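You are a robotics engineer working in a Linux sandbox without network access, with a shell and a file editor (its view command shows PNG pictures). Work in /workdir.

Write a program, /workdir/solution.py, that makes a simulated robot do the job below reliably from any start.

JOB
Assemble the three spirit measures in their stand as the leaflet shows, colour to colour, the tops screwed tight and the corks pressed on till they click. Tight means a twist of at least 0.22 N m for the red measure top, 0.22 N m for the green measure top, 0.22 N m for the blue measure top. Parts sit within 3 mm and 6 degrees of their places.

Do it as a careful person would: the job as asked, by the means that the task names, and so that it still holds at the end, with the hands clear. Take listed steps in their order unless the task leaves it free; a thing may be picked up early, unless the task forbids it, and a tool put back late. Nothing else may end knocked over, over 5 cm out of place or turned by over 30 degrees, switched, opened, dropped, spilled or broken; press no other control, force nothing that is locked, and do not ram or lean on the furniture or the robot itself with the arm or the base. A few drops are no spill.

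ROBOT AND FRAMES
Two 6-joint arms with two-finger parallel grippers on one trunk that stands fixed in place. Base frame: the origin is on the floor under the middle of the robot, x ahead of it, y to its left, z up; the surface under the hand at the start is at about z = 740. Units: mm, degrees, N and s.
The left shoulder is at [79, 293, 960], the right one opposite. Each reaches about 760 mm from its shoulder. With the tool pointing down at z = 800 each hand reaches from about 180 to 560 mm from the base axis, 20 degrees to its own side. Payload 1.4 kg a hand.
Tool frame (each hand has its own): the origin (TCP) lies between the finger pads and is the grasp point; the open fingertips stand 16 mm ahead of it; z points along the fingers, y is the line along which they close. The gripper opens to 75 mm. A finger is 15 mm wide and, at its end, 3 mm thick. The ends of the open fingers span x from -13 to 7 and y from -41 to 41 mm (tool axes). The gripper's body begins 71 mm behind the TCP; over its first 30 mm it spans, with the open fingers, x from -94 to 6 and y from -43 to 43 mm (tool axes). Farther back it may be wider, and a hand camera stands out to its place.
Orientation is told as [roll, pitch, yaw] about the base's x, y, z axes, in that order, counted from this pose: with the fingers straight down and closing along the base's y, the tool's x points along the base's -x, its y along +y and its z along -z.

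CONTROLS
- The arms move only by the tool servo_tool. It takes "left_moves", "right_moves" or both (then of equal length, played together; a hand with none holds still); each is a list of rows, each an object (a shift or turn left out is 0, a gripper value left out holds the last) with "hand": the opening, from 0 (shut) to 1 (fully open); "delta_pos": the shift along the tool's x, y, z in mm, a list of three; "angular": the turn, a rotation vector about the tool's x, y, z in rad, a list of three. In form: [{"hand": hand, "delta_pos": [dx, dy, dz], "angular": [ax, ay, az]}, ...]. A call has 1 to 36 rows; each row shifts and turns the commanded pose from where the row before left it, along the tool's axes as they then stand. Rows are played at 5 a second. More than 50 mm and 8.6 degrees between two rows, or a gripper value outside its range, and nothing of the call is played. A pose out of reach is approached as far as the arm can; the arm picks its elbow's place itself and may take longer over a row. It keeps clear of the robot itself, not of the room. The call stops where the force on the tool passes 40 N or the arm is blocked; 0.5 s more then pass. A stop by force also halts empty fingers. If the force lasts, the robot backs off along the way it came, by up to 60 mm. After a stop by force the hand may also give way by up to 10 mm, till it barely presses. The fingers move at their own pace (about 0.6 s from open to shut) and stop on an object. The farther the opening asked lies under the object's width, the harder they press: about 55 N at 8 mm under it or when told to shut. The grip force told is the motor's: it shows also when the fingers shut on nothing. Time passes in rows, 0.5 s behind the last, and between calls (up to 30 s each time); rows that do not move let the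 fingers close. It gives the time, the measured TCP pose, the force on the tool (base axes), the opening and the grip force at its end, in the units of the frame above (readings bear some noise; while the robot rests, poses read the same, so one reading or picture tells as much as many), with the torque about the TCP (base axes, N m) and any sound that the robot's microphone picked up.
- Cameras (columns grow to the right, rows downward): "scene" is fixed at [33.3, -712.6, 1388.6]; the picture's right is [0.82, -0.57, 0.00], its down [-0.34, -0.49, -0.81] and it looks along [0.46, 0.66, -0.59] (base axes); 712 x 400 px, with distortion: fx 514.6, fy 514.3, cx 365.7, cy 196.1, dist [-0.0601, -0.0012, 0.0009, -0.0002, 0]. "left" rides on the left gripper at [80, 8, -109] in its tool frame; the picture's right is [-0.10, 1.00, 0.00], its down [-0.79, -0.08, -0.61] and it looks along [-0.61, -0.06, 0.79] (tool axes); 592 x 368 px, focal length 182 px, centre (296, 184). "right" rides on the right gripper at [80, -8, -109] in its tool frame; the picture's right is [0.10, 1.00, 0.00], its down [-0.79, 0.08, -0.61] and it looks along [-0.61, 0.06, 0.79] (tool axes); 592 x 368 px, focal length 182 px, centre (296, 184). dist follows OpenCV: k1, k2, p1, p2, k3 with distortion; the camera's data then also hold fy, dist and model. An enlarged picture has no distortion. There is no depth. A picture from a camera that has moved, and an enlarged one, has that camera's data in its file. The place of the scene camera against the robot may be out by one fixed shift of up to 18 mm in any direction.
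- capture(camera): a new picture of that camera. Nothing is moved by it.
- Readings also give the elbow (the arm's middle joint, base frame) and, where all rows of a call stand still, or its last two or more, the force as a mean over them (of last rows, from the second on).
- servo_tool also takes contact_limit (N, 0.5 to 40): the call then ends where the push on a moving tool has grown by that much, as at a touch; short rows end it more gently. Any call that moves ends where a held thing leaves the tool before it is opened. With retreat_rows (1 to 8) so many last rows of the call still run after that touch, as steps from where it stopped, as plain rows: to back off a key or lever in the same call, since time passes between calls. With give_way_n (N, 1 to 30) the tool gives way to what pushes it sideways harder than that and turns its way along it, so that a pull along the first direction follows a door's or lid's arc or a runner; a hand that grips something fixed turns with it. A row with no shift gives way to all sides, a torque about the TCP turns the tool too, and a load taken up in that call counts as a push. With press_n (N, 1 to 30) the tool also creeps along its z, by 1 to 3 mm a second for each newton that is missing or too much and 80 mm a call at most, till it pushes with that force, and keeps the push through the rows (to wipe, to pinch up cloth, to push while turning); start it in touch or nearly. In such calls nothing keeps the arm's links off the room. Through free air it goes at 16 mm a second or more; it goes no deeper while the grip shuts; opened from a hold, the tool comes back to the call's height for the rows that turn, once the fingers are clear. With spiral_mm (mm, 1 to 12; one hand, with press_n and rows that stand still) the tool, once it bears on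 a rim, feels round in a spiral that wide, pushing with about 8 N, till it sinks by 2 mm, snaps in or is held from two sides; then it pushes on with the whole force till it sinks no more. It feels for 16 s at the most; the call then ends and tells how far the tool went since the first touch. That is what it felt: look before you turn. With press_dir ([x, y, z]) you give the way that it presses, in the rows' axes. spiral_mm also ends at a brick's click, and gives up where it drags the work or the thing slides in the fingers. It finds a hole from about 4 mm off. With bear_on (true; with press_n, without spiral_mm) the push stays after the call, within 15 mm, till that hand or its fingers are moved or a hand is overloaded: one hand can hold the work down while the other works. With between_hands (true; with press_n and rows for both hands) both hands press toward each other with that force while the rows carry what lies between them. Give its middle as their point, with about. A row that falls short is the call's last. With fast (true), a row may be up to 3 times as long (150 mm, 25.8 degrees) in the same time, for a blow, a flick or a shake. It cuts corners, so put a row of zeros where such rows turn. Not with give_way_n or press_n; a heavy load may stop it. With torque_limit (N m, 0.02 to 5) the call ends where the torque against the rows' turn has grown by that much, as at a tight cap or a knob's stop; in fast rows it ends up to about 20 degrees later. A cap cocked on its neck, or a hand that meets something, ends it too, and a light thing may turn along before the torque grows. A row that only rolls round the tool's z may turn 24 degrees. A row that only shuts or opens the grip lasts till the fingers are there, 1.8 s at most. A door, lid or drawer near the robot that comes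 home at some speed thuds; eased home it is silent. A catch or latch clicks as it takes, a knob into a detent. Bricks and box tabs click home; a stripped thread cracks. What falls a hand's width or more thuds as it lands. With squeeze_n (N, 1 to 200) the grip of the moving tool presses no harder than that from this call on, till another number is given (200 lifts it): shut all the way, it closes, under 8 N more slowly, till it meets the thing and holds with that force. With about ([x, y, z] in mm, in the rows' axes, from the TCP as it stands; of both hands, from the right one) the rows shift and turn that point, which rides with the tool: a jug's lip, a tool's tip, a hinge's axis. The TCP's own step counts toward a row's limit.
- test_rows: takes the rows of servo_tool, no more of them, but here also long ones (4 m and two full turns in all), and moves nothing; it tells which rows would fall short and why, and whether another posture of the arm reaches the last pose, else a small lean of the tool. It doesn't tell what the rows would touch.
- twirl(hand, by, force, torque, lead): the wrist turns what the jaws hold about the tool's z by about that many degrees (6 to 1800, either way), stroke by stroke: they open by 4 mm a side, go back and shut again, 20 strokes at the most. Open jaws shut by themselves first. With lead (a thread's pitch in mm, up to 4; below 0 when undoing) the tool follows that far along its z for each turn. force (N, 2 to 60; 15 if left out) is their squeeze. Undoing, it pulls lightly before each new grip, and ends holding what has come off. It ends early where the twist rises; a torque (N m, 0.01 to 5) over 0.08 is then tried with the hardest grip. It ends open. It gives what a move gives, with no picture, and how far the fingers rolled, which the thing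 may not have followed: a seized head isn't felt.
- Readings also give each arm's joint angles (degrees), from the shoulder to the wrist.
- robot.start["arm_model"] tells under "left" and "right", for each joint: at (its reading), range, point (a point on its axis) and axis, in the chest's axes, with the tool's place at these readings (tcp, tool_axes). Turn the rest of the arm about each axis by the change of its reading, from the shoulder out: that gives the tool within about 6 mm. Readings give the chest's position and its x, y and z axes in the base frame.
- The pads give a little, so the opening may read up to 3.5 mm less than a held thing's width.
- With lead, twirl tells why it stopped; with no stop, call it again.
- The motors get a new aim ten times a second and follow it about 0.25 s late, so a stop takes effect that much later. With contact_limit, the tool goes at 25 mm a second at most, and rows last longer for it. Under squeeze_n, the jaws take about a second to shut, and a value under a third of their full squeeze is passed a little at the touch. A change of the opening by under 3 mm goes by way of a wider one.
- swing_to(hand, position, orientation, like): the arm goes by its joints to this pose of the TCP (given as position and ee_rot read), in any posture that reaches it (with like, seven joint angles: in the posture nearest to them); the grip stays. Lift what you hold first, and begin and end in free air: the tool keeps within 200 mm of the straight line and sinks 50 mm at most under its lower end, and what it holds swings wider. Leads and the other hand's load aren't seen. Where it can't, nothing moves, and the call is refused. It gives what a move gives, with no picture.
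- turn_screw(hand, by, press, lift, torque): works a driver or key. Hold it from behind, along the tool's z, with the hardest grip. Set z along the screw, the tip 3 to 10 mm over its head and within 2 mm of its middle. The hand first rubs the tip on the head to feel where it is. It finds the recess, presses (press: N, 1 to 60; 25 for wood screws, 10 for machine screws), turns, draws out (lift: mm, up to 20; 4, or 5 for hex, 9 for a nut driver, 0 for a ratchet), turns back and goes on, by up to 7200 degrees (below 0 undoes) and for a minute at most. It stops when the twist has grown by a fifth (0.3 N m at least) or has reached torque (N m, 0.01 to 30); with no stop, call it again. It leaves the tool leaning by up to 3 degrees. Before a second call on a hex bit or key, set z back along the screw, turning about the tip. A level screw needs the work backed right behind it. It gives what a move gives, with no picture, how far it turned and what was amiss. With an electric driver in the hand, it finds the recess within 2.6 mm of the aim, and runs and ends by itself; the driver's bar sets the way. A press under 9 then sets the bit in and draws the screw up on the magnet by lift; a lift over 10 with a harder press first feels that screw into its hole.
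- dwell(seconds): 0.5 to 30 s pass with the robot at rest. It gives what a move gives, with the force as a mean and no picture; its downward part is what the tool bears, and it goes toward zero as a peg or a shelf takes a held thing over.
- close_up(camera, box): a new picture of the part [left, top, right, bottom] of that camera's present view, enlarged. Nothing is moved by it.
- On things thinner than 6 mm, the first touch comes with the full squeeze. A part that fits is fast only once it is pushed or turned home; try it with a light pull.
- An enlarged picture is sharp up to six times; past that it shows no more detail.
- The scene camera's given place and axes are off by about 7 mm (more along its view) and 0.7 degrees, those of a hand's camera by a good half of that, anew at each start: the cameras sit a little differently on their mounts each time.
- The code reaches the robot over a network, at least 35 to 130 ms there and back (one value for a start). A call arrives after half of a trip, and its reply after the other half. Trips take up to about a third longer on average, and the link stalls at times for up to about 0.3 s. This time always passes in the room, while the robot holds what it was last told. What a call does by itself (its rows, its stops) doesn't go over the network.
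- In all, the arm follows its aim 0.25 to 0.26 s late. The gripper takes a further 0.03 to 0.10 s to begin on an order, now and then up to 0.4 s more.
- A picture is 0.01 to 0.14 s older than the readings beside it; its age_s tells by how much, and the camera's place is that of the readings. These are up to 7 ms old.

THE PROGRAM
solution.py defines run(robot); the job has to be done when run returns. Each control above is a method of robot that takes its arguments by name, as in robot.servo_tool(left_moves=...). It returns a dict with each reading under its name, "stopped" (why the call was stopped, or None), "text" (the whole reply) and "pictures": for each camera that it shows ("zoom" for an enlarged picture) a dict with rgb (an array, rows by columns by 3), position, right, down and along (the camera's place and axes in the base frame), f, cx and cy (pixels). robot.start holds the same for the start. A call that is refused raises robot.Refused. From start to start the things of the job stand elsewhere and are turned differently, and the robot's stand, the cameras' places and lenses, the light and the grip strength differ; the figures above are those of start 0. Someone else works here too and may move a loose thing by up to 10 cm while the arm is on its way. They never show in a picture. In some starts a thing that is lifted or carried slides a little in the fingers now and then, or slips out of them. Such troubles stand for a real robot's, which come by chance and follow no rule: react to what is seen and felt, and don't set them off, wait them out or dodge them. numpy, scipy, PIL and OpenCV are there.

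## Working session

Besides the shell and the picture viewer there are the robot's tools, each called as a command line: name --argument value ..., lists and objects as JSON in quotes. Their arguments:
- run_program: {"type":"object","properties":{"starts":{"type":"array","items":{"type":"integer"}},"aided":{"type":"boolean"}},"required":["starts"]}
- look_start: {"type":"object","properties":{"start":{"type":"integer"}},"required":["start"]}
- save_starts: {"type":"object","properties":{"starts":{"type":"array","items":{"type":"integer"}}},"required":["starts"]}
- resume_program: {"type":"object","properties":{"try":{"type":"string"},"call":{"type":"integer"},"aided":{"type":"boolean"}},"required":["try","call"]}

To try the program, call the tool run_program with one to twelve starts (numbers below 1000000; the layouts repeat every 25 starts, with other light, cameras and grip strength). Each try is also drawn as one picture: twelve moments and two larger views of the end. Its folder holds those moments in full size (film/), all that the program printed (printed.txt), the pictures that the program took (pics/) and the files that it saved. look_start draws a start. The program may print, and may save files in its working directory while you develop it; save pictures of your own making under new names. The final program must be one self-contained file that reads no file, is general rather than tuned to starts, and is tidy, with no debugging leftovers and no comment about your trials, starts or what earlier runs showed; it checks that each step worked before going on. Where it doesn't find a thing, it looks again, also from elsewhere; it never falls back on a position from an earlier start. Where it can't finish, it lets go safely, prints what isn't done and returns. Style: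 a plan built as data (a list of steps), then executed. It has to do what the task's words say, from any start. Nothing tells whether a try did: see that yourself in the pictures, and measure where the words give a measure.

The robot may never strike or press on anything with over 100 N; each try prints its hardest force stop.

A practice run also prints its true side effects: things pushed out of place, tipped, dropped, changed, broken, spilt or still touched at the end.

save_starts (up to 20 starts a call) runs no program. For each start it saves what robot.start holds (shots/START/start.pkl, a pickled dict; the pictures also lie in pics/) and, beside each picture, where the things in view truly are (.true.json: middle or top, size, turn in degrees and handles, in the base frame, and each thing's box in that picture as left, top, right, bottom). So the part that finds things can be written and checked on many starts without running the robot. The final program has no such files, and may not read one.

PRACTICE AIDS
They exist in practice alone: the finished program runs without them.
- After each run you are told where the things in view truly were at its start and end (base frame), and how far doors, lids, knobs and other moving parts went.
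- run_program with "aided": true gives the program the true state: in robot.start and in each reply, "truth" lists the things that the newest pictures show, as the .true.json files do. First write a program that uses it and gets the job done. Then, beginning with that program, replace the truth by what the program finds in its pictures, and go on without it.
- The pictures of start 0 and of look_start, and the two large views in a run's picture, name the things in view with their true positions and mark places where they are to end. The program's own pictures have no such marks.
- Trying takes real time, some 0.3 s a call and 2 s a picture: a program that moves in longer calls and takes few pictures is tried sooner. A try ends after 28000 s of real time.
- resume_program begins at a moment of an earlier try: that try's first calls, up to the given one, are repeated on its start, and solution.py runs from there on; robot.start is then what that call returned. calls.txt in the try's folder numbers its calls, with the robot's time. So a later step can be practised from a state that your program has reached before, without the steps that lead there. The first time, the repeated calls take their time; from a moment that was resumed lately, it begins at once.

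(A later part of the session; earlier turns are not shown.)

```bash
cd /workdir; cat dev/e_room.py dev/f_calib.py dev/g_survey.py dev/h_plan.py
```

```text
# ---------------------------------------------------------------- the room: what is where, and ways through it
TABLE = 740.0
PLINTH = (Pose(t=[0, 0, 700]), np.array([160.0, 440.0, 195.0]))
WORK_AREA = np.array([[190.0, -660.0], [860.0, 660.0]])


class Stuck(Exception):
    """A step could not be done this way."""


def bearing(side, point):
    """The heading from an arm's shoulder to a point, in degrees."""
    d = point - shoulder(side)
    return np.degrees(np.arctan2(d[..., 1], d[..., 0]))


def stacked(poses):
    return np.array([pose.R for pose in poses]), np.array([pose.t for pose in poses])


class Obstacles:
    """Upright cylinders (x, y, radius, top) and boxes (pose, half sizes) on the table."""

    def __init__(self, cylinders, boxes):
        self.cylinders, self.boxes = np.array(cylinders, float).reshape(-1, 4), list(boxes)

    def distance(self, points):
        x, y, z = np.moveaxis(points, -1, 0)
        nearest = np.full(x.shape, 1e3)
        for cx, cy, r, top in self.cylinders:
            out, above = np.hypot(x - cx, y - cy) - r, z - top
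            nearest = np.minimum(nearest, np.where((out > 0) & (above > 0), np.hypot(out, above), np.maximum(out, above)))
        for pose, half in self.boxes:
            d = np.abs((points - pose.t) @ pose.R) - half
            nearest = np.minimum(nearest, np.linalg.norm(np.maximum(d, 0), axis=-1) + np.minimum(d.max(-1), 0))
        return nearest

    def clearance(self, balls, R, t):
        """For each pose the least distance of the balls from the obstacles; bare points may go close to the table."""
        points = np.einsum('nij,kj->nki', R, balls[:, :3]) + t[:, None]
        over_table = points[..., 2] - TABLE + 20 * (balls[:, 3] <= 1) * (points[..., 2] > TABLE - 2)
        return (np.minimum(self.distance(points), over_table) - balls[:, 3]).min(1)


class Room:
    """The stand, the leaflet and the parts, as far as they have been seen."""

    def __init__(self):
        self.stand, self.labels, self.leaflet = None, COLOURS, None
        self.parts = {(kind, colour): Part(kind, colour) for kind in KINDS for colour in COLOURS}
        self.surveyed = False

    def pocket(self, colour):
        return self.stand * Pose(rot(2, np.pi / 2), [0, PITCH * (1 - self.labels.index(colour)), FLOOR])

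    def placed(self, without=()):
        return [part for part in self.parts.values() if part.place in ('table', 'stand') and part not in without]

    def leaflet_box(self):
        """The sheet and its prop; till it has been seen, all the room where it might stand."""
        slope = Pose(rot(1, SHEET[2])) * Pose(t=[60, 0, SHEET[1] / 2])
        half = np.array([60, SHEET[0] if self.leaflet else 500, SHEET[1] / 2])
        return (self.leaflet or Pose(t=[660, 0, TABLE])) * slope, half

    def obstacles(self, without=(), finished=False):
        """What is in the way; with finished, as if the three measures were complete."""
        boxes, cylinders = [PLINTH], [(*shoulder(side)[:2], 58, 1010) for side in SIGN]
        if not self.surveyed:
            boxes.append((Pose(t=[600, 0, TABLE]), np.array([400.0, 900.0, 118.0])))
        boxes.append(self.leaflet_box())
        if self.stand:
            boxes.append((self.stand * Pose(t=[-8.4, 0, 0]), np.array([44, 162, FLOOR])))
            boxes.append((self.stand, np.array([21.75, PITCH + 34.8, RIM])))
        for part in self.placed(without):
            for r, z0, z1 in part.solids():
                ends = part.pose([[0, 0, z] for z in np.linspace(z0, z1, 1 + int((z1 - z0) * (1 - part.pose.axis[2] ** 2) / 8))])
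                top = part.pose([[0, 0, z0], [0, 0, z1]])[:, 2].max() + r * np.hypot(*part.pose.axis[:2])
                cylinders += [(x, y, r, top) for x, y, _ in ends]
        for colour in COLOURS if finished else ():
            x, y, z = self.pocket(colour).t + [0, 0, CUP + GLASS[colour] + DISC]
            cylinders += [(x, y, 22, z), (x, y, 14, z + 28)]
        return Obstacles(cylinders, boxes)

    def screens(self, without=()):
        opaque = [(part.shape, part.pose) for part in self.placed(without) if part.kind != 'glass']
        if self.leaflet:
            pose, half = self.leaflet_box()
            opaque.append((Shape(hulls=[box_planes(-half, half)]), pose))
        return opaque + ([(STAND, self.stand)] if self.stand else [])


def raised(arm, pose, level):
    """The pose lifted to a level, and drawn in or leaned as far as the arm's reach asks for."""
    pose = pose.nudged(UP * max(level - pose.t[2], 0))
    inward = unit((shoulder(arm.side) - pose.t) * [1, 1, 0])
    for k in range(14):
        for lean in (0, 1):
            option = pose.nudged(inward * 10 * k, np.cross(UP, inward) * np.radians(2.0 * k * lean))
            if arm.reaches(option.R, option.t):
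                return option
    return None


def route(arm, goal, obstacles):
    """A joint path from where the arm is to a pose, up and over whatever lies between; None if there is none."""
    start, balls = arm.tool(), arm.balls()
    ends = obstacles.clearance(balls, *stacked([start, goal]))
    best, best_margin = None, -4.0
    for level in [0, *np.arange(min(start.t[2], goal.t[2]) + 25, 1080, 25)]:
        a, b = raised(arm, start, level), raised(arm, goal, level)
        if a is None or b is None:
            continue
        qa, qb = arm.joints(a), arm.joints(b)
        n = int(max(np.linalg.norm(b.t - a.t) / 34, np.degrees(np.abs(qb - qa).max()) / 6)) + 1
        across = [qa + (qb - qa) * share for share in eased(n)]
        path = (arm.line(a, 150, start) if a.t[2] > start.t[2] + 1 else []) + across
        path += arm.line(goal, 150, b) if b.t[2] > goal.t[2] + 1 else []
        checked = np.vstack([path, (np.array(path) + np.vstack([arm.joints(start), *path[:-1]])) / 2])
        R, t = stacked([arm.pose_at(q) for q in checked])
        from_ends = [np.linalg.norm((t - end.t)[:, :2], axis=1) for end in (start, goal)]
        needed = np.minimum(24, np.minimum(*(clear - 2 + 0.3 * far for clear, far in zip(ends, from_ends))))
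        margin = (obstacles.clearance(balls, R, t) - needed).min()
        if margin > best_margin and arm.reaches(R, t, 0).all():
            best, best_margin = path, margin
        if best_margin >= 0:
            break
    return best


def vantages(arm, target, obstacles, distances, leans=(2, 14, 27, 40), turns=(0, -25, 25, -50, 50), above=(14, 25)):
    """Tool poses in free air from which the hand's camera shows the target clear of the fingers."""
    poses = []
    for distance, lean, turn, angle in itertools.product(distances, leans, turns, above):
        R = tool_rot(bearing(arm.side, target) + turn, lean)
        ray = R @ arm.mount.R @ [0, -np.sin(np.radians(angle)), np.cos(np.radians(angle))]
        poses.append(Pose(R, target - distance * ray - R @ arm.mount.t))
    R, t = stacked(poses)
    good = np.flatnonzero(arm.reaches(R, t, 10))
    return [poses[i] for i in good[obstacles.clearance(arm.balls(), R[good], t[good]) > 22]]


# ---------------------------------------------------------------- calibration against the stand
class Calibration:
    """Joint zeros and camera mounts of both arms, and the stand's pose, from sightings of the stand."""

    def __init__(self, arms):
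        self.arms, self.sightings, self.seen_mounts = arms, [], {}
        self.x = np.zeros(28)
        self.stand = None

    def unpack(self, x, side):
        own = x[4:16] if side == 'left' else x[16:28]
        mount = nominal_mount(side).nudged(own[6:9], np.radians(own[9:12]))
        return Pose(rot(2, np.radians(x[3])), x[:3] + [550, 0, 740]), np.radians(own[:6]), mount

    def add(self, arm, view, fit):
        floor = np.diag(np.r_[[0.7] * 3, np.radians([0.12] * 3)] ** 2)
        whiten = np.linalg.cholesky(np.linalg.inv(9 * fit.covariance + floor)).T
        self.sightings.append((arm.side, arm.bent(), view.pose.inv() * fit.pose, whiten))
        self.solve()

    def add_fingers(self, arm):
        """Where the hand's camera sees the point between the fingertips tells where the camera sits."""
        tool, tips = arm.tool(), np.array([0.0, 0.0, 10.0])
        view = arm.look(tool(block(10, arm.gap / 2 + 10, -22, 20)))
        view.screens = []
        fit = locate(view, hand_shape(arm.gap)[0], tool, [7, 7, 7, 0.3, 0.3, 0.3], 14)
        P('fingers', fit.support, fit.pose.t - tool.t) #D
        if fit.support > 0.45:
            self.seen_mounts[arm.side] = view.pose.inv()(fit.pose(tips)), tips
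            self.solve()

    def misfits(self, x):
        out = [x[:4] / [300, 500, 5, 15]] + [own / ([2.0] * 6 + [5.0] * 3 + [0.35] * 3) for own in (x[4:16], x[16:28])]
        parts = {side: self.unpack(x, side) for side in self.arms}
        for side, place in self.seen_mounts.items():
            out.append((parts[side][2](place[0]) - place[1]) / 0.3)
        for side, q, seen, whiten in self.sightings:
            stand, offset, mount = parts[side]
            p, R = fk(side, q + offset)
            found = Pose(R, p) * mount * seen
            out.append(whiten @ np.r_[found.t - stand.t, rotlog(found.R @ stand.R.T)])
        return np.concatenate(out)

    def solve(self):
        self.x = least_squares(self.misfits, self.x, loss='soft_l1', f_scale=2.0, max_nfev=25, ftol=1e-4).x
        for side, arm in self.arms.items():
            stand, arm.offset, arm.mount = self.unpack(self.x, side)
        self.stand = stand if self.sightings else None


def parking(side):
    heading = -45.0 * SIGN[side]
    return Pose(tool_rot(heading, 12), shoulder(side) + rot(2, np.radians(heading)) @ [270, 0, 30])


def see_stand(arm, expected, reach):
    view = arm.look(expected(STAND_BLOCK), 8)
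    turned = [expected.nudged(turn=view.pose.axis * np.radians(k)) for k in (0, -2, 2)]
    rough = locate(view, STAND_OUTLINE, expected, [reach] * 3 + [4] * 3, reach, turned)
    return view, refine([view], STAND, rough.pose, expected, [30] * 3 + [6] * 3)


# ---------------------------------------------------------------- finding things on the table
ON_TABLE = (25, 25, 1.5, 0.7, 0.7, 6)      # spread of a thing that rests on the table
CELL = 56.0
LEAST_SUPPORT = {'body': 0.42, 'spool': 0.5, 'glass': 0.36, 'top': 0.45, 'cork': 0.45}


def find_leaflet(view):
    poses = [Pose(rot(2, np.radians(yaw)), [x, y, TABLE + 2])
             for x in range(660, 780, 28) for y in range(-280, 220, 60) for yaw in range(-12, 13, 4)]
    fits = [refine([view], LEAFLET, pose, pose, (25, 25, 1.5, 0.5, 1, 5), (4, 3, 2, 2))
            for _, pose in search(view, LEAFLET, poses, 40, ON_TABLE, 8)]
    fits = [fit for fit in fits if fit.support > 0.4]
    return max(fits, key=lambda fit: fit.support * fit.count).pose if fits else None


def turn_foot(view, part, pose):
    """The body's pose, turned about its rod till the foot's edges fit."""
    foot = Shape(part.shape.cones, lines=part.shape.lines, hulls=part.shape.hulls, sides=[])
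    level = view
    while level.scale(pose.t) > 2.5:
        level = level.halved()
    poses = [pose * Pose(rot(2, angle)) for angle in np.radians(np.arange(-90, 90, 3))]
    scores = []
    for option in poses:
        _, u, normals, _ = level.edges(foot, option, 2.0)
        scores.append((sample(level.field(1.0), u) * doubled(normals)).sum())
    return poses[int(np.argmax(scores))]


def busy_cells(view, area):
    """Middles of the table's cells within the area where the picture shows sharp edges."""
    gx, gy = view.slopes(1.0)
    sharp = np.argwhere((gx ** 2 + gy ** 2).sum(-1)[::2, ::2] > 36)[:, ::-1] * 2
    spots = view.on_level(sharp, TABLE + 15)
    spots = spots[~view.hidden(spots)][:, :2]
    counts = np.ceil((area[1] - area[0]) / CELL).astype(int)
    middles = np.array(list(itertools.product(*(lo + (np.arange(n) + 0.5) * (hi - lo) / n for lo, hi, n in zip(*area, counts)))))
    return [middle for middle in middles if (np.abs(spots - middle) < 0.5 * CELL + 12).all(1).sum() > 10]


def sightings(view, part, cells, stances):
    """Fits of the part in the cells; stances are its possible poses over a point on the table."""
    shape = part_shape(part.kind, part.shape.colour, foot=False)
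    starts = []
    for x, y in cells:
        poses = [stance.nudged([x, y, TABLE]) for stance in stances]
        starts += [pair for pair in search(view, shape, poses, 0.6 * CELL, ON_TABLE, 2) if pair[0] > 0.2]
    fits = []
    for _, pose in sorted(starts, key=lambda pair: -pair[0])[:8]:
        fit = locate(view, shape, pose, ON_TABLE, 4, keep=1)
        if all(np.linalg.norm(fit.pose.t - other.pose.t) > 8 for other in fits):
            fits.append(fit)
    return fits


def seen_colour(view, shape, pose):
    """The colour that the picture shows on the coloured side of the shape's bands."""
    _, u, normals, which = view.edges(shape, pose, 2.0)
    banded = shape.ways[which] != 0
    u, step = u[banded], normals[banded] * max(0.9 * view.scale(pose.t), 1.3)
    change = (np.sqrt(sample(view.rgb, u + step) + 6.0) - np.sqrt(sample(view.rgb, u - step) + 6.0)).sum(0)
    return max(COLOURS, key=lambda colour: change @ TINT[colour]) if len(u) > 3 else None


def coloured_cells(view, cells, colour):
    spots = view.on_level(np.argwhere(colour_masks(view.rgb)[colour])[:, ::-1], TABLE + 15)[:, :2]
    return [middle for middle in cells if (np.abs(spots - middle) < CELL).all(1).sum() > 6]


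def tiles(area):
    """The area cut into pieces that fit a picture, in an order that keeps the way short."""
    area = np.clip(area, *WORK_AREA)
    nx, ny = np.ceil((area[1] - area[0]) / [225, 225]).astype(int)
    xs, ys = np.linspace(area[0, 0], area[1, 0], nx + 1), np.linspace(area[0, 1], area[1, 1], ny + 1)
    pieces = [np.array([[xs[i], ys[j]], [xs[i + 1], ys[j + 1]]]) for i in range(nx) for j in range(ny)[::1 - 2 * (i % 2)]]
    return sorted(pieces, key=lambda piece: piece[:, 1].mean() < 0)


# ---------------------------------------------------------------- choosing grips
WIDTH = {'body': 7.7, 'spool': 15.0, 'glass': 40.0, 'top': 43.0, 'cork': 25.5}      # where the fingers take it
SQUEEZE = {'body': 45.0, 'spool': 35.0, 'glass': 25.0, 'top': 35.0, 'cork': 30.0}
PAD = np.array([0.0, 0.0, 8.0])             # the point of the tool that is brought onto a part's axis
HEADINGS = np.arange(0.0, 360.0, 7.5)


def opening(part):
    return WIDTH[part.kind] + 22


def grip_on(part, heading, lean):
    """The tool's pose in the part's frame."""
    tips = {'body': BOSS + 9, 'spool': 7.0, 'glass': part.height - 22, 'top': 3.0, 'cork': 8.5}[part.kind]
    R = tool_rot(heading, lean)
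    return Pose(R, UP * (tips + 8 * np.cos(np.radians(lean)) + 7 * abs(np.sin(np.radians(lean)))) - R @ PAD)


def rise(part):
    """How far the hand stands above its grip while it looks at the part from clear above it."""
    return max(part.height - grip_on(part, 0, 0)(PAD)[2] + 22, 40.0)


def seat(part):
    """The height of the part's underside in its measure, and that at which it first meets the measure."""
    h = GLASS[part.colour]
    return {'body': (0, RIM - FLOOR), 'spool': (BOSS, h + ROD_OVER), 'glass': (CUP, h + ROD_OVER),
            'top': (CUP + h, h + ROD_OVER), 'cork': (CUP + h + DISC, CUP + h + 34)}[part.kind]


def merit(arm, R, t, lift, balls, obstacles):
    """How well the arm can stand at these tool poses and rise from them; below zero it cannot."""
    q, slack = ik(arm.side, t, R)
    slack = np.minimum(slack, ik(arm.side, t + UP * lift, R)[1])
    score = np.minimum(slack - 4, 26) * 0.6
    good = np.flatnonzero(score > 0)
    for height in np.linspace(0, lift, int(lift / 30) + 2):
        clear = obstacles.clearance(balls, R[good], t[good] + UP * height)
        score[good] = np.minimum(score[good], np.minimum(clear - 4, 10 + 0.3 * np.minimum(clear - 14, 18)))
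        good = good[score[good] > 0]
    return np.where(score > 0, score * (1 - 0.25 * (q[:, 4] ** 2 + 0.5 * q[:, 5] ** 2) / 3), score)


def grip_merits(arm, part, pose, leans, lift, obstacles):
    """The merit of every lean (rows) and heading (columns) of a grip on the part at this pose."""
    R, t = stacked([pose * grip_on(part, heading, lean) for lean in leans for heading in HEADINGS])
    return merit(arm, R, t, lift, hand_points(arm.side, opening(part)), obstacles).reshape(len(leans), -1)


class Transfer:
    """A way to take a part from one pose to another with one grip."""

    def __init__(self, score, arm, grip, target):
        self.score, self.arm, self.grip, self.target = score, arm, grip, target


def best_transfer(arm, part, leans, taking, target, putting):
    """The best grip that serves at both ends; a body goes in either way round, a round part at any turn."""
    n = len(HEADINGS)
    turns = (0, n // 2) if part.kind == 'body' and target.t[2] > TABLE + 3 else range(n)
    both = np.array([[taking, np.roll(putting, -turn, 1)] for turn in turns])
    scores = np.where(both.min(1) > 0, 0.7 * both.min(1) + 0.3 * both.mean(1), -1)
    k, i, j = np.unravel_index(np.argmax(scores), scores.shape)
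    turn = Pose(rot(2, np.radians(HEADINGS[turns[k]])))
    return Transfer(scores[k, i, j], arm, grip_on(part, HEADINGS[j], leans[i]), target * turn)
```

```bash
cd /workdir; cat dev/i_job.py dev/j_work.py dev/dbg.py dev/tools.py
```

```text
# ---------------------------------------------------------------- looking and moving about
class Crew:
    """Both arms in the room: how they get about, and what they find out by looking."""

    def __init__(self, robot):
        self.arms = {side: Arm(robot, side) for side in SIGN}
        self.room = Room()
        self.active = None

    def nearer(self, point):
        return self.arms['left' if point[1] > 0 else 'right']

    def other(self, arm):
        return self.arms['left' if arm.side == 'right' else 'right']

    def go(self, arm, goal):
        """Takes the arm to a pose through free air, the other arm having made way."""
        if self.active not in (None, arm):
            idle, self.active = self.active, None
            self.go(idle, parking(idle.side))
        self.active = arm
        path = route(arm, goal, self.room.obstacles())
        if path is None:
            raise Stuck('there is no free way for the arm')
        stopped = arm.follow(path)
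        if stopped:
            P('STOP in go', stopped, goal.t, arm.tool().t) #D
            arm.recover()
            raise Stuck(f'the arm was stopped ({stopped})')

    def look(self, arm, points, without=(), margin=3.0):
        view = arm.look(points, margin)
        view.screens += self.room.screens(without)
        if arm.held and arm.held not in without and arm.held.kind != 'glass':
            view.screens.append((arm.held.shape, arm.tool() * arm.grasp))
        return view

    def watch(self, arm, points, distances, shun=(), leans=(2, 14, 27, 40)):
        """Brings the hand's camera to where it shows the points, away from the joint angles to shun."""
        poses = vantages(arm, points.mean(0), self.room.obstacles(), distances, leans, above=(15, 25, 35))
        hand, best, least = hand_shape(arm.gap)[1], None, np.inf
        for pose in [arm.tool()] + poses:
            view = View(np.zeros((368, 592, 3), np.uint8), pose * arm.mount, 181.5, 296, 184, [(hand, pose)])
            unseen = 1 - np.mean(view.inside(view.project(points), 12) & ~view.hidden(points))
            sight, q = points.mean(0) - view.pose.t, arm.joints(pose)
            cost = 12 * unseen + 0.25 * np.abs(q - arm.q).max() + 3 * max(np.linalg.norm(sight) / max(distances) - 1, 0)
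            cost += 4 * max(unit(sight)[2] + 0.72, 0) + 3 * max(0.8 - unit(sight) @ view.pose.axis, 0)
            cost += sum(2 * max(1 - np.linalg.norm(view.pose.t - eye) / 160, 0) for eye in shun)
            if cost < least:
                best, least = pose, cost
        if np.linalg.norm(best.t - arm.tool().t) > 1 or self.active is not arm:
            self.go(arm, best)

    def calibrate(self):
        """Finds the stand, and measures against it how each arm and its camera are really set."""
        calibration = Calibration(self.arms)
        for arm in self.arms.values():
            arm.swing(parking(arm.side))
        for arm in self.arms.values():
            stand, eyes = calibration.stand, []
            while len(eyes) < 6 and not stand:
                middle = np.array([545.0, 50.0 * SIGN[arm.side] * -1 - 45, TABLE])
                self.watch(arm, middle + block(60, 190, 0, 1), (360, 420), eyes)
                eyes.append(arm.camera().t)
                stand, self.room.labels = find_labels(arm.look(middle + block(90, 300, 0, 1)), TABLE) or (None, None)
            if not stand:
                raise Stuck('the stand was not found')
            poses = vantages(arm, stand.t, self.room.obstacles(), (240, 290, 340, 400), (2, 14, 27, 40, 50))
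            angles, visited, good = np.array([arm.joints(pose) for pose in poses]), [], 0
            while len(visited) < 10 and (good < 6 or arm.side not in calibration.seen_mounts):
                apart = [np.linalg.norm(angles - angles[i], axis=1) for i in visited]
                visited.append(int(np.argmax(np.min(apart, 0) if visited else [pose.t[2] for pose in poses])))
                self.go(arm, poses[visited[-1]])
                if arm.side not in calibration.seen_mounts:
                    calibration.add_fingers(arm)
                view, fit = see_stand(arm, calibration.stand or stand, 22)
                if fit.support > 0.45:
                    calibration.add(arm, view, fit)
                    good += 1
            if good < 3:
                raise Stuck('the stand was not seen clearly')
        self.room.stand = calibration.stand
        P('cal', calibration.x[:4], calibration.x[4:16], calibration.x[16:], arm.reply['clock']) #D
        LOG.append(('cal', [(a, b, c.R, c.t, d) for a, b, c, d in calibration.sightings], calibration.seen_mounts, calibration.x)) #D

    def find_leaflet(self):
        for arm in (self.active, self.other(self.active)):
            points = np.array([760.0, self.room.stand.t[1], TABLE]) + block(60, 240, 0, 250)
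            self.watch(arm, points, (430, 500, 560), leans=(40, 52, 64))
            self.room.leaflet = find_leaflet(self.look(arm, points + block(30, 90, 0, 0)))
            P('leaflet', self.room.leaflet and (self.room.leaflet.t, rotlog(self.room.leaflet.R))) #D
            if self.room.leaflet:
                return

    def vacant(self, pose, part):
        """Whether a part could lie here, given the other things."""
        middle = pose(UP * part.height / 2)
        others = [other for other in self.room.placed([part]) if other.place == 'table']
        return all(np.linalg.norm((other.pose(UP * other.height / 2) - middle)[:2]) > 20 for other in others)

    def scan(self, arm, area, wanted, stances=None):
        """Looks for the wanted parts in an area of the table, and confirms each find in a closer picture."""
        middle, half = area.mean(0), (area[1] - area[0]) / 2
        view = self.look(arm, np.r_[middle, TABLE] + block(*half + 20, 0, 60), wanted)
        cells, found = busy_cells(view, area), []
        for part in {part.shape.colour and part or part.kind: part for part in wanted}.values():
            where = cells if part.kind in ('spool', 'glass') else coloured_cells(view, cells, part.colour)
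            for fit in sightings(view, part, where, stances(part) if stances else [Pose()]):
                if fit.support > (0.45 if part.kind == 'spool' else 0.28):
                    found.append((fit.support * fit.count ** 0.4, part, fit.pose))
        for _, like, pose in sorted(found, key=lambda find: -find[0]):
            part = next((p for p in wanted if p.place == 'unknown' and (p is like or p.kind == like.kind == 'spool')), None)
            if part and self.vacant(pose, part) and seen_colour(view, part.shape, pose) in (part.shape.colour, None):
                close = self.look(arm, pose(part.block()), [part], 5)
                if part.kind == 'body' and pose.axis[2] > 0.9:
                    pose = turn_foot(close, part, pose)
                fit = locate(close, part.shape, pose, ON_TABLE, 6)
                P('  scan', part, fit.pose.t, 'sup %.2f' % fit.support, fit.count, seen_colour(close, part.shape, fit.pose), '%.0f' % np.degrees(rotlog(fit.pose.R)[2])) #D
                if fit.support > LEAST_SUPPORT[part.kind] and seen_colour(close, part.shape, fit.pose) == part.shape.colour:
                    part.pose, part.place = fit.pose, 'table'
                else: LOG.append(('scan', str(part), pack(close), fit.pose.R, fit.pose.t)) #D

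    def search(self, parts, area=WORK_AREA, rounds=3, stances=None):
        """Looks over an area for parts whose place is unknown, from other sides with each round."""
        eyes = {}
        for turn in range(rounds):
            for k, piece in enumerate(tiles(area)):
                wanted = [part for part in parts if part.place == 'unknown']
                if not wanted:
                    return
                middle = np.r_[piece.mean(0), TABLE]
                arm = self.nearer(middle)
                arm = self.other(arm) if turn == 1 and abs(middle[1]) < 150 else arm
                self.watch(arm, middle + block(*(piece[1] - piece[0]) / 2, 0, 40), (330, 400, 470), eyes.get(k, ()))
                eyes.setdefault(k, []).append(arm.camera().t)
                self.scan(arm, piece, wanted, stances)

    def survey(self):
        self.calibrate()
        self.find_leaflet()
        self.search(list(self.room.parts.values()))
        self.room.surveyed = True


# ---------------------------------------------------------------- handling the parts
ASSEMBLY_LEANS = (16, 22, 28, 34, 40, 46)
STAGING_LEANS = (0, 10, 20, 30, 38, 46, 51, 56)
HOVER = 14.0


def upright(pose):
    """The pose set upright, its turn about its own axis kept."""
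    tilt = np.cross(pose.axis, UP)
    return pose.nudged(turn=tilt * np.arctan2(np.linalg.norm(tilt), pose.axis[2]) / max(np.linalg.norm(tilt), 1e-9))


class Fitter(Crew):
    """Takes the parts up and puts them together."""

    def measure(self, colour):
        return [self.room.parts[kind, colour] for kind in KINDS]

    def see(self, arm, part, expected, spread, reach):
        view = self.look(arm, expected(part.block()), [part], 4 + reach * 0.6)
        fit = locate(view, part.shape, expected, spread, reach)
        P('   see', part, 'sup %.2f' % fit.support, fit.count, fit.pose.t - expected.t, np.degrees(rotlog(fit.pose.R @ expected.R.T)), 'sd', np.sqrt(np.diag(fit.covariance))[:3]) #D
        LOG.append(('see', part.kind, part.colour, part.place, pack(view), fit.pose.R, fit.pose.t, expected.R, expected.t, arm.gap, arm.tool().R, arm.tool().t, arm.side, arm.bent())) #D
        return fit

    def see_held(self, arm):
        fit = self.see(arm, arm.held, arm.tool() * arm.grasp, (3, 3, 3, 2, 2, 3), 5)
        if fit.support > 0.3:
            arm.grasp = arm.tool().inv() * fit.pose
        return fit

    def see_base(self, arm, part):
        """The frame of the part's measure (on the floor of its pocket), from what the part goes onto."""
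        if part.kind == 'body':
            view = self.look(arm, self.room.pocket(part.colour)(block(50, 45, -5, 12)))
            view.screens = [screen for screen in view.screens if screen[0] is not STAND]
            fit = locate(view, STAND, self.room.stand, (4, 4, 3, 0.5, 0.5, 1), 6)
            P('   stand sup %.2f' % fit.support, fit.pose.t - self.room.stand.t, np.degrees(rotlog(fit.pose.R @ self.room.stand.R.T))) #D
            return fit.pose * self.room.stand.inv() * self.room.pocket(part.colour)
        under = self.room.parts['top' if part.kind == 'cork' else 'body', part.colour]
        fit = self.see(arm, under, under.pose, (4, 4, 3, 0.5, 0.5, 2), 6)
        return fit.pose * Pose(t=-UP * seat(under)[0])

    def pick(self, part, transfer):
        arm, grip = transfer.arm, transfer.grip
        P('PICK', part, arm.side, 'score %.1f' % transfer.score, part.pose.t, 'lean %.0f' % np.degrees(np.arccos(-grip.axis[2])), arm.reply['clock']) #D
        goal, start = part.pose * grip, part.pose.t
        arm.hand = opening(part) / OPEN
        self.go(arm, goal.nudged(UP * rise(part)))
        for height in (10, 0, 0):
            fit = self.see(arm, part, part.pose, (6, 6, 3, 0.7, 0.7, 5), 12 if height else 5)
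            goal = goal.nudged(fit.pose.t - part.pose.t)
            part.pose = fit.pose
            off = goal.t - arm.tool().t
            P('  off', off) #D
            if height or np.linalg.norm(off) > 5:
                arm.move(goal.nudged(UP * height), 70)
            elif np.linalg.norm(off) > 1.8:
                arm.settle(goal, slack=(1.0, 0.8, 1.0, 2.0), tries=2)
        arm.grip(0, squeeze_n=SQUEEZE[part.kind])
        arm.play([arm.aim] * 4)
        grasp = arm.tool().inv() * part.pose
        P('  gripped', arm.gap, arm.reply[arm.side + '_grasp_force'], grasp.t) #D
        arm.held, part.place = part, 'hand'
        arm.grasp = grasp.nudged([0, -grasp(grip(PAD))[1], 0])
        arm.move(arm.tool().nudged(UP * 30), 60)
        self.see_held(arm)

    def aim_for(self, arm, base, height, heading):
        """Where the held part and the tool belong, at this height in a measure's frame."""
        place = base * Pose(t=UP * height)
        turn = place.inv() * heading * arm.grasp
        angle = np.arctan2(turn.R[1, 0] - turn.R[0, 1], turn.R[0, 0] + turn.R[1, 1])
        place = place * Pose(rot(2, np.round(angle / np.pi) * np.pi if arm.held.kind == 'body' else angle))
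        return place, place * arm.grasp.inv()

    def align(self, arm, heading, height, tolerance):
        part = arm.held
        for attempt in range(7):
            self.see_held(arm)
            base = self.see_base(arm, part)
            place, goal = self.aim_for(arm, base, height, heading)
            now = arm.tool() * arm.grasp
            shift, turn = place.t - now.t, rotlog(place.R @ now.R.T)
            P('  align', shift, np.degrees(turn)) #D
            if np.linalg.norm(shift) > 5 or np.linalg.norm(turn) > np.radians(3):
                arm.move(goal, 40)
            elif np.linalg.norm(shift[:2]) < tolerance and abs(shift[2]) < 2.5 and np.linalg.norm(turn) < np.radians(1.8):
                break
            else:
                arm.settle(goal, place.t, (0.6 * tolerance, 1.5, 1.0, 1.2 if part.kind == 'body' else 4))
        return base

    def release(self, arm, pose, place):
        part = arm.held
        arm.grip(WIDTH[part.kind] + 14)
        arm.play([arm.aim] * 2)
        arm.held, part.pose, part.place = None, pose, place

    def fit(self, part, transfer):
        arm = transfer.arm
        depth, entry = seat(part)
        heading = transfer.target * transfer.grip
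        P('FIT', part, arm.reply['clock']) #D
        pocket = self.room.pocket(part.colour)
        self.go(arm, self.aim_for(arm, pocket, entry + HOVER, heading)[1])
        base = self.align(arm, heading, entry + 4, 0.6)
        for height in ([entry - 7] if entry - depth > 20 else []) + [depth]:
            place, goal = self.aim_for(arm, base, height, heading)
            arm.move(goal, 25, free=False)
            self.see_held(arm)
            base = self.see_base(arm, part)
            P('  DOWN to', height, base.inv()((arm.tool() * arm.grasp).t), arm.reply[arm.side + '_contact_force'], arm.reply['stopped']) #D
        return place

import pickle,time
np.set_printoptions(precision=2,suppress=True,linewidth=190)
OUT=open('out.txt','w'); LOG=[]
def P(*a): print(*a,file=OUT,flush=True)
def pack(v): return dict(rgb=v.rgb,R=v.pose.R,t=v.pose.t,f=v.f,c=v.centre+0.5)
def dump(): pickle.dump(LOG,open('log.pkl','wb'))
import sys,pickle,json,glob,os,time
import numpy as np, cv2
np.set_printoptions(precision=2,suppress=True,linewidth=170)
def load(*names):
    g={}
    src=''.join(open(f'/workdir/dev/{n}.py').read() for n in names)
    open('/tmp/_joined.py','w').write(src)
    exec(compile(src,'/tmp/_joined.py','exec'),g)
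    return g
def draw(view,items,scale=1.0,flip=True,text=''):
    im=np.ascontiguousarray(view.rgb[:,:,::-1]); im=np.clip(im*(1.0 if im.mean()>110 else 110/im.mean()),0,255).astype('u1')
    im=cv2.resize(im,None,fx=scale,fy=scale,interpolation=cv2.INTER_CUBIC if scale>1 else cv2.INTER_AREA)
    for shape,pose in items:
        P,u,n,w=view.edges(shape,pose,4/scale)
        if not len(u): continue
        g,wt=view.nearest_edges(u,n,2,1.0,shape.colour,shape.ways[w]!=0)
        for p,gg,ww in zip(u,g,wt):
            c=(0,255,0) if abs(gg)<0.9 and ww>0.3 else (0,0,255)
            x,y=np.rint((p+0.5)*scale-0.5).astype(int); im[max(y,0):y+1,max(x,0):x+1]=c
            if scale<=1.5: im[y:y+2,x:x+1]=c
            else: im[y:y+2,x:x+2]=c
    if flip: im=np.ascontiguousarray(im[::-1,::-1])
    cv2.putText(im,text,(3,12),0,0.42,(0,255,255),1)
    return im
def mont(ims,cols,fn='/workdir/pics/m.png'):
    H=max(i.shape[0] for i in ims); W=max(i.shape[1] for i in ims)
    ims=[cv2.copyMakeBorder(i,0,H-i.shape[0],0,W-i.shape[1],0) for i in ims]
    while len(ims)%cols: ims.append(ims[0]*0)
    cv2.imwrite(fn,np.vstack([np.hstack(ims[i:i+cols]) for i in range(0,len(ims),cols)]))
def mkview(g,c):
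    R=np.array([c['right'],c['down'],c['along']],float).T; U,_,V=np.linalg.svd(R)
    return g['View'](c['rgb'],g['Pose'](U@V,c['position']),c['f'],c['cx'],c['cy'])
def readpic(fn):
    c=json.load(open(fn[:-4]+'.json')); c['rgb']=cv2.imread(fn)[:,:,::-1].copy(); return c
def fitdims(g,make,D,free,obs,rounds=5,verbose=True):
    """obs: list of [view,pose,extra]; make(D,extra)->Shape. Refines the free dimensions and the poses."""
    for it in range(rounds):
        reach=[3,2.5,2,1.5,1.5,1.5,1.5,1.5][it]
        H=np.zeros((len(free),)*2); b=np.zeros(len(free)); sup=[]
        for o in obs:
            v,pose,ex=o; sh=make(D,ex)
            F=g['refine']([v],sh,pose,pose,[20]*3+[10]*3,reaches=(reach,reach)); o[1]=pose=F.pose; sup.append(F.support)
            P,u,n,w=v.edges(sh,pose)
            if len(u)<10: continue
            gap,wt=v.nearest_edges(u,n,reach,1.0,sh.colour,sh.ways[w]!=0); wt=wt/(1+(gap/(0.5*reach))**2)**2
            eye=pose.inv()(v.pose.t); A,_,wh=sh.all_edges(eye,spacing=5/v.scale(pose.t)); cnt=np.bincount(wh).tolist()
            from scipy.spatial import cKDTree
            idx=cKDTree(A).query(P)[1]
            W=pose(P); p=(W-v.pose.t)@v.pose.R
            sl=np.c_[n,-(n*p[:,:2]).sum(1)/p[:,2]]*v.f/p[:,2:]@v.pose.R.T
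            Jp=np.c_[sl,np.cross(W-pose.t,sl)]
            Jd=[]
            for k in free:
                E=dict(D);E[k]+=0.01
                Jd.append((((make(E,ex).all_edges(eye,cnt)[0]-A)[idx]@pose.R.T)*sl).sum(1)/0.01)
            Jd=np.array(Jd).T
            Hpp=Jp.T@(Jp*wt[:,None])+np.diag([1e-3]*3+[1]*3); Hpd=Jp.T@(Jd*wt[:,None]); S=np.linalg.solve(Hpp,Hpd)
            H+=Jd.T@(Jd*wt[:,None])-Hpd.T@S; b+=Jd.T@(wt*gap)-S.T@(Jp.T@(wt*gap))
        H+=np.eye(len(free))*2; st=np.linalg.solve(H,b)
        for k,s in zip(free,st): D[k]+=float(s)
    if verbose: print('support',np.round(np.mean(sup),3),{k:f'{D[k]:.2f}~{s:.2f}' for k,s in zip(free,np.sqrt(np.diag(np.linalg.inv(H))))})
    return D
ALL=[os.path.basename(f)[:-3] for f in sorted(glob.glob('/workdir/dev/[a-z]_*.py'))]
def unpack(g,d): return g['View'](d['rgb'],g['Pose'](d['R'],d['t']),d['f'],*d['c'])
```

```bash
cd /workdir; ls runs/009_start9; cat runs/009_start9/out.txt | cut -c1-220 | head -120
```

```text
calls.txt
film
film.png
log.pkl
out.txt
pics
printed.txt
solution.py
fingers 0.7410589210683194 [-9.37  5.1   0.54]
fingers 0.763008269968745 [4.68 1.03 2.34]
cal [10.19 37.63 -0.44  3.26] [ 4.36 -0.3   1.23  1.43  2.46 -0.6  -8.35 -0.13  6.04 -0.23 -0.56 -0.22] [ 2.69  0.18 -0.75 -4.6   0.63  2.01  4.53  1.26 -0.07 -0.23  0.24  0.12] 80.9
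leaflet (array([696.31, -20.35, 743.43]), array([ 0.01, -0.  ,  0.13]))
  scan blue body [441.88   6.58 738.17] sup 0.76 244 blue 28
  scan spool for the red measure [392.89 149.64 739.34] sup 0.91 120 None -0
  scan green glass [418.89 362.18 739.24] sup 0.51 312 green -0
  scan red glass [431.23 515.33 738.53] sup 0.67 208 red 0
  scan green body [534.68 445.73 737.31] sup 0.71 246 green -12
  scan red body [465.42 258.85 735.14] sup 0.80 284 red -66
  scan blue glass [562.85 245.16 737.26] sup 0.69 284 blue 0
  scan blue top [608.96 231.46 740.35] sup 0.30 118 blue 0
  scan spool for the green measure [619.74 122.49 738.72] sup 0.87 106 None -0
  scan red cork [597.16 130.8  740.11] sup 0.22 111 red 0
  scan green top [ 275.66 -301.66  741.37] sup 0.79 205 green 0
  scan spool for the blue measure [ 355.06 -218.23  740.81] sup 0.85 119 None 0
  scan red cork [ 397.98 -135.15  739.27] sup 0.84 180 red 0
  scan blue top [644.18 -69.62 737.98] sup 0.75 125 blue -0
  scan green cork [565.81   3.87 740.13] sup 0.14 77 None -0
  scan blue cork [564.09   1.15 740.14] sup 0.14 75 None 0
  scan green cork [ 440.69 -225.61  738.37] sup 0.79 252 green 0
  scan blue cork [ 563.49 -253.05  737.11] sup 0.88 181 blue 0
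  scan red top [ 687.88 -351.17  734.44] sup 0.81 186 red -0
surveyed 165.3 []
PICK red body left score 15.4 [465.42 258.85 735.14] lean 22 136.5
   see red body sup 0.79 234 [ 1.29 -0.6   0.24] [-0.18  0.15  0.16] sd [0.2  0.12 0.32]
  off [  1.48  -1.56 -43.48]
   see red body sup 0.73 252 [-0.2  -0.06  0.33] [-0.04  0.08  0.07] sd [0.18 0.1  0.23]
  off [ -1.87  -1.12 -12.43]
   see red body sup 0.66 255 [-0.21  0.86 -0.36] [0.13 0.11 0.14] sd [0.18 0.1  0.21]
  off [-2.   -0.8  -1.59]
  gripped 6.5 53.8 [25.03 -0.05 68.04]
   see red body sup 0.73 214 [ 0.46 -0.21  0.53] [-0.44 -0.13 -0.38] sd [0.19 0.12 0.23]
FIT red body 187.2
   see red body sup 0.64 211 [ 0.53 -0.1  -0.22] [ 0.05 -0.34 -1.23] sd [0.22 0.17 0.23]
   stand sup 0.80 [-1.51  0.99 -1.67] [-0.02 -0.   -0.23]
  align [ -0.65  -2.57 -12.4 ] [-0.37  0.08  0.2 ]
   see red body sup 0.62 215 [-0.05  0.14  0.08] [ 0.15 -0.1   0.13] sd [0.23 0.16 0.24]
   stand sup 0.78 [-1.88 -0.07 -1.51] [-0.17  0.1  -0.24]
  align [ 0.58 -2.79  0.56] [-0.48  0.17 -0.03]
   see red body sup 0.61 215 [-0.12  0.02  0.08] [-0.02  0.08 -0.16] sd [0.23 0.19 0.24]
   stand sup 0.78 [-0.96  1.71 -1.05] [-0.07  0.03 -0.09]
  align [0.72 1.22 0.63] [0.41 0.05 0.41]
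   see red body sup 0.60 215 [ 0.08 -0.08 -0.05] [-0.06 -0.04  0.03] sd [0.24 0.18 0.25]
   stand sup 0.78 [-1.24  1.31 -0.88] [-0.17  0.07 -0.13]
  align [ 0.31 -0.5   0.96] [0.01 0.2  0.72]
   see red body sup 0.61 215 [-0.09  0.12  0.08] [0.08 0.03 0.03] sd [0.23 0.18 0.24]
   stand sup 0.77 [-1.74  0.57 -2.02] [-0.18  0.13 -0.17]
  DOWN to 0 [ 1.5   2.13 10.59] [-2.1, 0.0, 5.6] None
   see red body sup 0.09 243 [ 1.91 -0.83  2.34] [-0.4   0.61  0.21] sd [0.81 0.4  1.04]
  FINAL [ 0.46 -0.92  1.18]
PICK green body left score 15.3 [534.68 445.73 737.31] lean 28 215.7
   see green body sup 0.76 236 [ 1.45  3.28 -2.74] [-0.42  1.34 -1.17] sd [0.2  0.15 0.34]
  off [ -0.42   2.24 -59.76]
   see green body sup 0.66 241 [ 0.24 -2.45 -0.59] [-0.1   0.29 -2.11] sd [0.25 0.15 0.24]
  off [ -1.1   -2.36 -13.78]
   see green body sup 0.72 244 [ 1.83 -0.12 -0.71] [ 0.18 -0.42  1.45] sd [0.22 0.14 0.21]
  off [ 0.63 -1.56 -2.74]
  gripped 6.4 52.4 [33.18 -0.89 66.09]
   see green body sup 0.65 204 [-0.16 -1.05  1.49] [-0.62 -0.71 -0.63] sd [0.25 0.18 0.24]
FIT green body 233.9
   see green body sup 0.57 201 [-0.84  0.97  0.4 ] [ 0.78  0.6  -0.87] sd [0.24 0.32 0.27]
   stand sup 0.79 [ 0.07 -0.37 -1.04] [-0.34  0.02 -0.31]
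  align [ 3.44 -5.74 -7.64] [-1.38 -1.49 -0.4 ]
   see green body sup 0.60 202 [-1.03  0.8   0.55] [0.5  0.5  2.25] sd [0.19 0.25 0.2 ]
   stand sup 0.78 [ 0.37  0.06 -0.53] [-0.16 -0.04 -0.15]
  align [ 3.91 -3.08  4.14] [-0.79 -1.11 -2.32]
   see green body sup 0.61 203 [0.01 0.22 0.11] [ 0.17 -0.18 -0.13] sd [0.19 0.24 0.21]
   stand sup 0.79 [ 0.56  0.23 -0.79] [-0.21 -0.02 -0.06]
  align [ 1.87 -0.79  3.9 ] [-0.73 -0.15  0.16]
   see green body sup 0.60 201 [-0.07 -0.13 -0.09] [-0.11  0.19  0.06] sd [0.2  0.27 0.21]
   stand sup 0.78 [-0.58 -1.35 -1.66] [-0.28  0.11 -0.24]
  align [-0.98 -1.36  0.82] [-0.76  0.39  0.31]
   see green body sup 0.60 202 [-0.05  0.14 -0.  ] [0.17 0.03 0.05] sd [0.2  0.27 0.22]
   stand sup 0.79 [-0.73 -0.86 -2.08] [-0.21  0.15 -0.22]
  align [0.16 0.38 0.86] [-0.52  0.16  0.71]
   see green body sup 0.63 180 [ 0.3  -0.43 -0.21] [-0.32 -0.09 -0.35] sd [0.28 0.23 0.2 ]
   stand sup 0.76 [ 0.02 -0.49 -1.09] [-0.27  0.04 -0.13]
  DOWN to 0 [-0.64  0.02  1.27] [0.7, -0.3, 1.6] None
   see green body sup 0.65 263 [1.34 0.03 0.36] [ 0.23  0.13 -0.8 ] sd [0.16 0.16 0.29]
  FINAL [-0.83 -0.58 -1.72]
PICK blue body right score 14.9 [441.88   6.58 738.17] lean 34 170.0
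   see blue body sup 0.68 224 [ 0.12  8.35 -0.77] [0.05 0.59 1.65] sd [0.33 0.14 0.39]
  off [  2.     7.21 -72.92]
   see blue body sup 0.61 242 [ 2.16 -1.08 -0.74] [-0.02  0.31 -0.85] sd [0.37 0.14 0.21]
  off [  1.49  -1.45 -14.85]
   see blue body sup 0.60 244 [-0.7   0.24  0.24] [ 0.24  0.36 -0.24] sd [0.41 0.14 0.22]
  off [-0.22 -0.81  0.01]
  gripped 6.6 51.4 [36.94 -0.52 60.91]
   see blue body sup 0.59 184 [ 1.67  0.38 -0.39] [ 0.59 -0.47  2.36] sd [0.44 0.26 0.29]
FIT blue body 287.4
   see blue body sup 0.60 190 [ 0.28 -0.08 -0.11] [-0.18 -0.49 -1.84] sd [0.24 0.43 0.25]
   stand sup 0.67 [-0.41  0.43 -1.26] [0.2  0.29 0.13]
  align [ 4.86  1.03 -6.98] [ 1.18 -0.16  2.8 ]
   see blue body sup 0.63 189 [ 0.15  0.12 -0.11] [-0.03 -0.08  0.26] sd [0.2  0.41 0.25]
   stand sup 0.66 [ 0.67 -0.33 -2.06] [ 0.04  0.35 -0.09]
  align [ 4.16 -0.87  2.2 ] [ 0.41 -0.54  0.32]
   see blue body sup 0.61 188 [-0.89 -0.83  0.47] [-0.2   0.6  -1.71] sd [0.23 0.45 0.24]
   stand sup 0.67 [-1.54  1.04 -2.33] [-0.04  0.26  0.19]
  align [-0.76  2.76  1.63] [ 1.36 -0.01  2.38]
   see blue body sup 0.62 188 [ 0.85  0.83 -0.49] [ 0.19 -0.57  1.78] sd [0.19 0.44 0.24]
   stand sup 0.65 [-1.37  1.14 -2.2 ] [-0.    0.23  0.16]
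  align [-0.36 -0.9   2.08] [ 0.64  0.6  -0.65]
   see blue body sup 0.62 187 [ 0.11  0.19 -0.07] [ 0.05 -0.06  0.67] sd [0.2  0.4  0.24]
   stand sup 0.66 [-2.39  1.35 -3.69] [-0.05  0.3   0.28]
  align [0.07 1.23 2.62] [0.95 0.22 0.36]
   see blue body sup 0.63 190 [-0.05 -0.07  0.08] [ 0.04  0.02 -0.22] sd [0.2  0.4  0.24]
   stand sup 0.67 [-2.19  1.43 -3.81] [-0.03  0.32  0.21]
  align [1.07 0.82 2.09] [ 0.75 -0.06  0.99]
   see blue body sup 0.60 187 [ 0.04  0.1  -0.06] [ 0.04 -0.05  0.16] sd [0.2  0.41 0.24]
   stand sup 0.65 [-2.02  0.77 -3.99] [-0.09  0.4   0.18]
  align [ 0.84 -0.14  1.78] [0.59 0.24 0.2 ]
   see blue body sup 0.60 163 [-0.57 -0.88  0.41] [-0.33  0.3  -0.17] sd [0.32 0.63 0.29]
   stand sup 0.64 [ 0.09 -0.65 -1.89] [ 0.06  0.34 -0.15]
  DOWN to 0 [0.6  0.45 1.04] [-0.7, 0.4, 0.5] None
   see blue body sup 0.62 215 [0.79 0.74 0.58] [-0.05  0.32 -0.53] sd [0.2  0.32 0.44]
  FINAL [ 1.59  0.8  -3.29]
PICK spool for the red measure left score 13.9 [392.89 149.64 739.34] lean 22 271.3
   see spool for the red measure sup 0.78 276 [ 0.08  2.48 -1.39] [ 0.18 -0.01 -0.04] sd [0.12 0.06 0.18]
  off [ -1.62   3.93 -43.91]
```

```bash
cd /workdir; sed -n '120,400p' runs/009_start9/out.txt | grep -v '   see\|   stand' | cut -c1-200; cat runs/009_start9/printed.txt | tail -20
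```

```text
  off [ -1.62   3.93 -43.91]
  off [  1.32   2.69 -10.91]
  off [-0.76  1.21 -1.22]
  gripped 13.9 34.4 [ 6.75 -0.69 23.4 ]
FIT spool for the red measure 365.1
  align [  2.77   0.51 -12.29] [-0.34  0.76  0.18]
  align [-2.04  2.38  0.12] [-0.13  0.43  0.25]
  align [-3.92  3.51 -0.73] [-0.69  0.81  0.31]
  align [4.88 4.42 3.37] [-0.44 -0.13  0.31]
  align [-3.51 -3.53 -1.66] [-0.04  0.15  0.1 ]
  align [ 2.97 -1.63  3.13] [ 0.07  0.03 -0.05]
  align [-4.01 -0.54  0.  ] [0.8  0.84 1.12]
  DOWN to 76.0 [-0.7  -0.9  76.31] [0.2, -0.1, 1.4] None
  DOWN to 45.0 [ 0.32  3.56 46.51] [0.8, 0.3, 1.9] None
  FINAL [ 6.07 -6.4  47.09]
PICK spool for the green measure left score 5.6 [619.74 122.49 738.72] lean 28 409.2
  off [ -5.    -4.62 -38.41]
  off [ -8.46  -4.22 -16.16]
  off [-6.15 -4.   -9.71]
  gripped 32.0 33.3 [16.94 -5.68 28.69]
FIT spool for the green measure 424.7
  align [ 4.49 -3.77 -8.04] [-0.43 -0.84  0.1 ]
  align [-2.33 -2.57 -0.96] [-0.38  0.48 -0.23]
  align [ 0.92  1.   -1.52] [ 0.2  -0.53  0.21]
  align [-1.05  0.92 -1.25] [-0.14 -0.45  1.39]
  align [-1.13  0.71 -1.25] [-0.25 -0.77  1.37]
  align [-0.82  0.86 -1.26] [-0.08 -1.17  0.76]
  align [ 0.43  0.05 -1.4 ] [-0.32 -1.47  0.93]
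  DOWN to 89.0 [  0.07   2.5  100.37] [3.5, -2.9, 2.0] None
  DOWN to 45.0 [ 6.17 16.86 49.89] [-1.4, -0.2, 2.7] None
  FINAL [-3.91 -1.42 45.43]
PICK spool for the blue measure right score 14.3 [ 355.06 -218.23  740.81] lean 34 348.9
  off [  1.9   -3.33 -43.46]
  off [  0.77  -0.08 -11.68]
  off [-0.56  1.23 -0.88]
  gripped 13.9 30.8 [10.49  1.12 23.13]
FIT spool for the blue measure 493.4
  align [  0.84  -0.9  -18.87] [-1.13  1.09  0.23]
  align [-1.76 -1.11 -5.17] [-0.5   0.49  0.45]
  align [-0.8  -1.25 -1.2 ] [-0.42  0.05  0.14]
  align [-1.18 -0.66 -1.34] [-0.18  0.22 -0.41]
  align [-0.71 -0.23 -0.86] [-0.06  0.06 -0.65]
  align [2.06 1.35 2.21] [ 0.51 -0.71 -1.05]
  align [-0.52 -0.35  1.02] [ 0.06 -0.25 -0.88]
  DOWN to 108.0 [  2.16  -6.48 116.05] [3.1, 0.6, 3.5] None
  DOWN to 45.0 [-7.29 -6.53 47.73] [-2.0, -0.9, 1.7] None
  FINAL [-8.18 -4.43 42.4 ]
PICK red glass left score 15.4 [431.23 515.33 738.53] lean 22 478.4
  off [  1.4    2.4  -39.62]
  off [ 1.6   2.43 -7.05]
  off [0.64 1.7  2.24]
  gripped 38.8 21.6 [ 9.86 -0.75 27.82]
FIT red glass 570.0
  align [ 5.8   1.24 -3.92] [-0.21 -0.13 -0.35]
  align [-6.87  2.62 -1.61] [ 0.33  0.59 -0.16]
  align [0.87 2.07 1.84] [ 0.01 -0.73  0.01]
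  align [-0.7  -2.14  1.75] [-0.6  -0.33  0.32]
  align [2.66 0.24 2.29] [ 0.36 -0.46 -1.74]
  align [ 0.18  2.65 -0.71] [ 0.1  -0.72 -1.44]
  align [-1.   -4.44  1.11] [-0.94 -0.51  0.01]
  DOWN to 76.0 [-1.41 -4.04 72.15] [5.5, -2.2, 0.1] None
  DOWN to 39.7 [ 0.48  0.05 38.38] [-0.3, -0.1, 0.9] None
  FINAL [-1.6  -5.   44.33]
PICK green glass left score 15.3 [418.89 362.18 739.24] lean 34 618.0
  off [ 10.84   0.61 -44.11]
  off [  2.21  -2.02 -10.21]
  off [ 2.06 -1.38  0.22]
  gripped 38.5 20.8 [20.54  0.8  40.03]
FIT green glass 637.1
  align [ -1.95  -3.39 -12.2 ] [-1.47 -0.77 -0.99]
  align [0.44 0.34 5.92] [-0.4  -0.52 -0.11]
  align [0.64 0.47 5.89] [-0.47 -0.57 -0.02]
  align [0.63 0.41 0.79] [-0.15 -0.09  0.03]
  align [-0.6  -0.23 -1.95] [-0.23  0.27  0.09]
  align [-0.33 -0.26 -0.4 ] [-0.32  0.19  0.04]
  DOWN to 89.0 [ 0.94 -0.78 89.05] [0.4, 0.1, 0.7] None
  DOWN to 39.7 [-0.48 -0.54 42.29] [-0.7, 0.2, 1.4] None
  FINAL [-2.25  1.32 39.4 ]
PICK blue glass left score 15.4 [562.85 245.16 737.26] lean 46 674.1
  off [  8.75   4.02 -39.52]
  off [ -0.13   2.71 -11.7 ]
  off [4.39 2.12 2.19]
  gripped 38.5 21.3 [44.31  0.69 47.43]
FIT blue glass 690.9
  align [ 5.64 -0.35 -8.81] [-0.02 -0.09 -0.17]
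  align [-2.79  2.22 -3.63] [ 0.22  0.19 -0.24]
  align [-0.91  2.15 -1.  ] [-0.35 -0.41 -0.33]
  align [-3.44 -4.88  2.51] [-0.56 -0.43 -0.43]
  align [-0.11  0.2   0.26] [-0.53 -0.39 -0.22]
  DOWN to 108.0 [ -4.99   0.39 111.42] [4.8, -3.8, -0.6] None
  DOWN to 39.7 [ 1.13  1.65 35.48] [0.6, -1.2, 0.3] None
  FINAL [ 8.94 -3.23 33.68]
```

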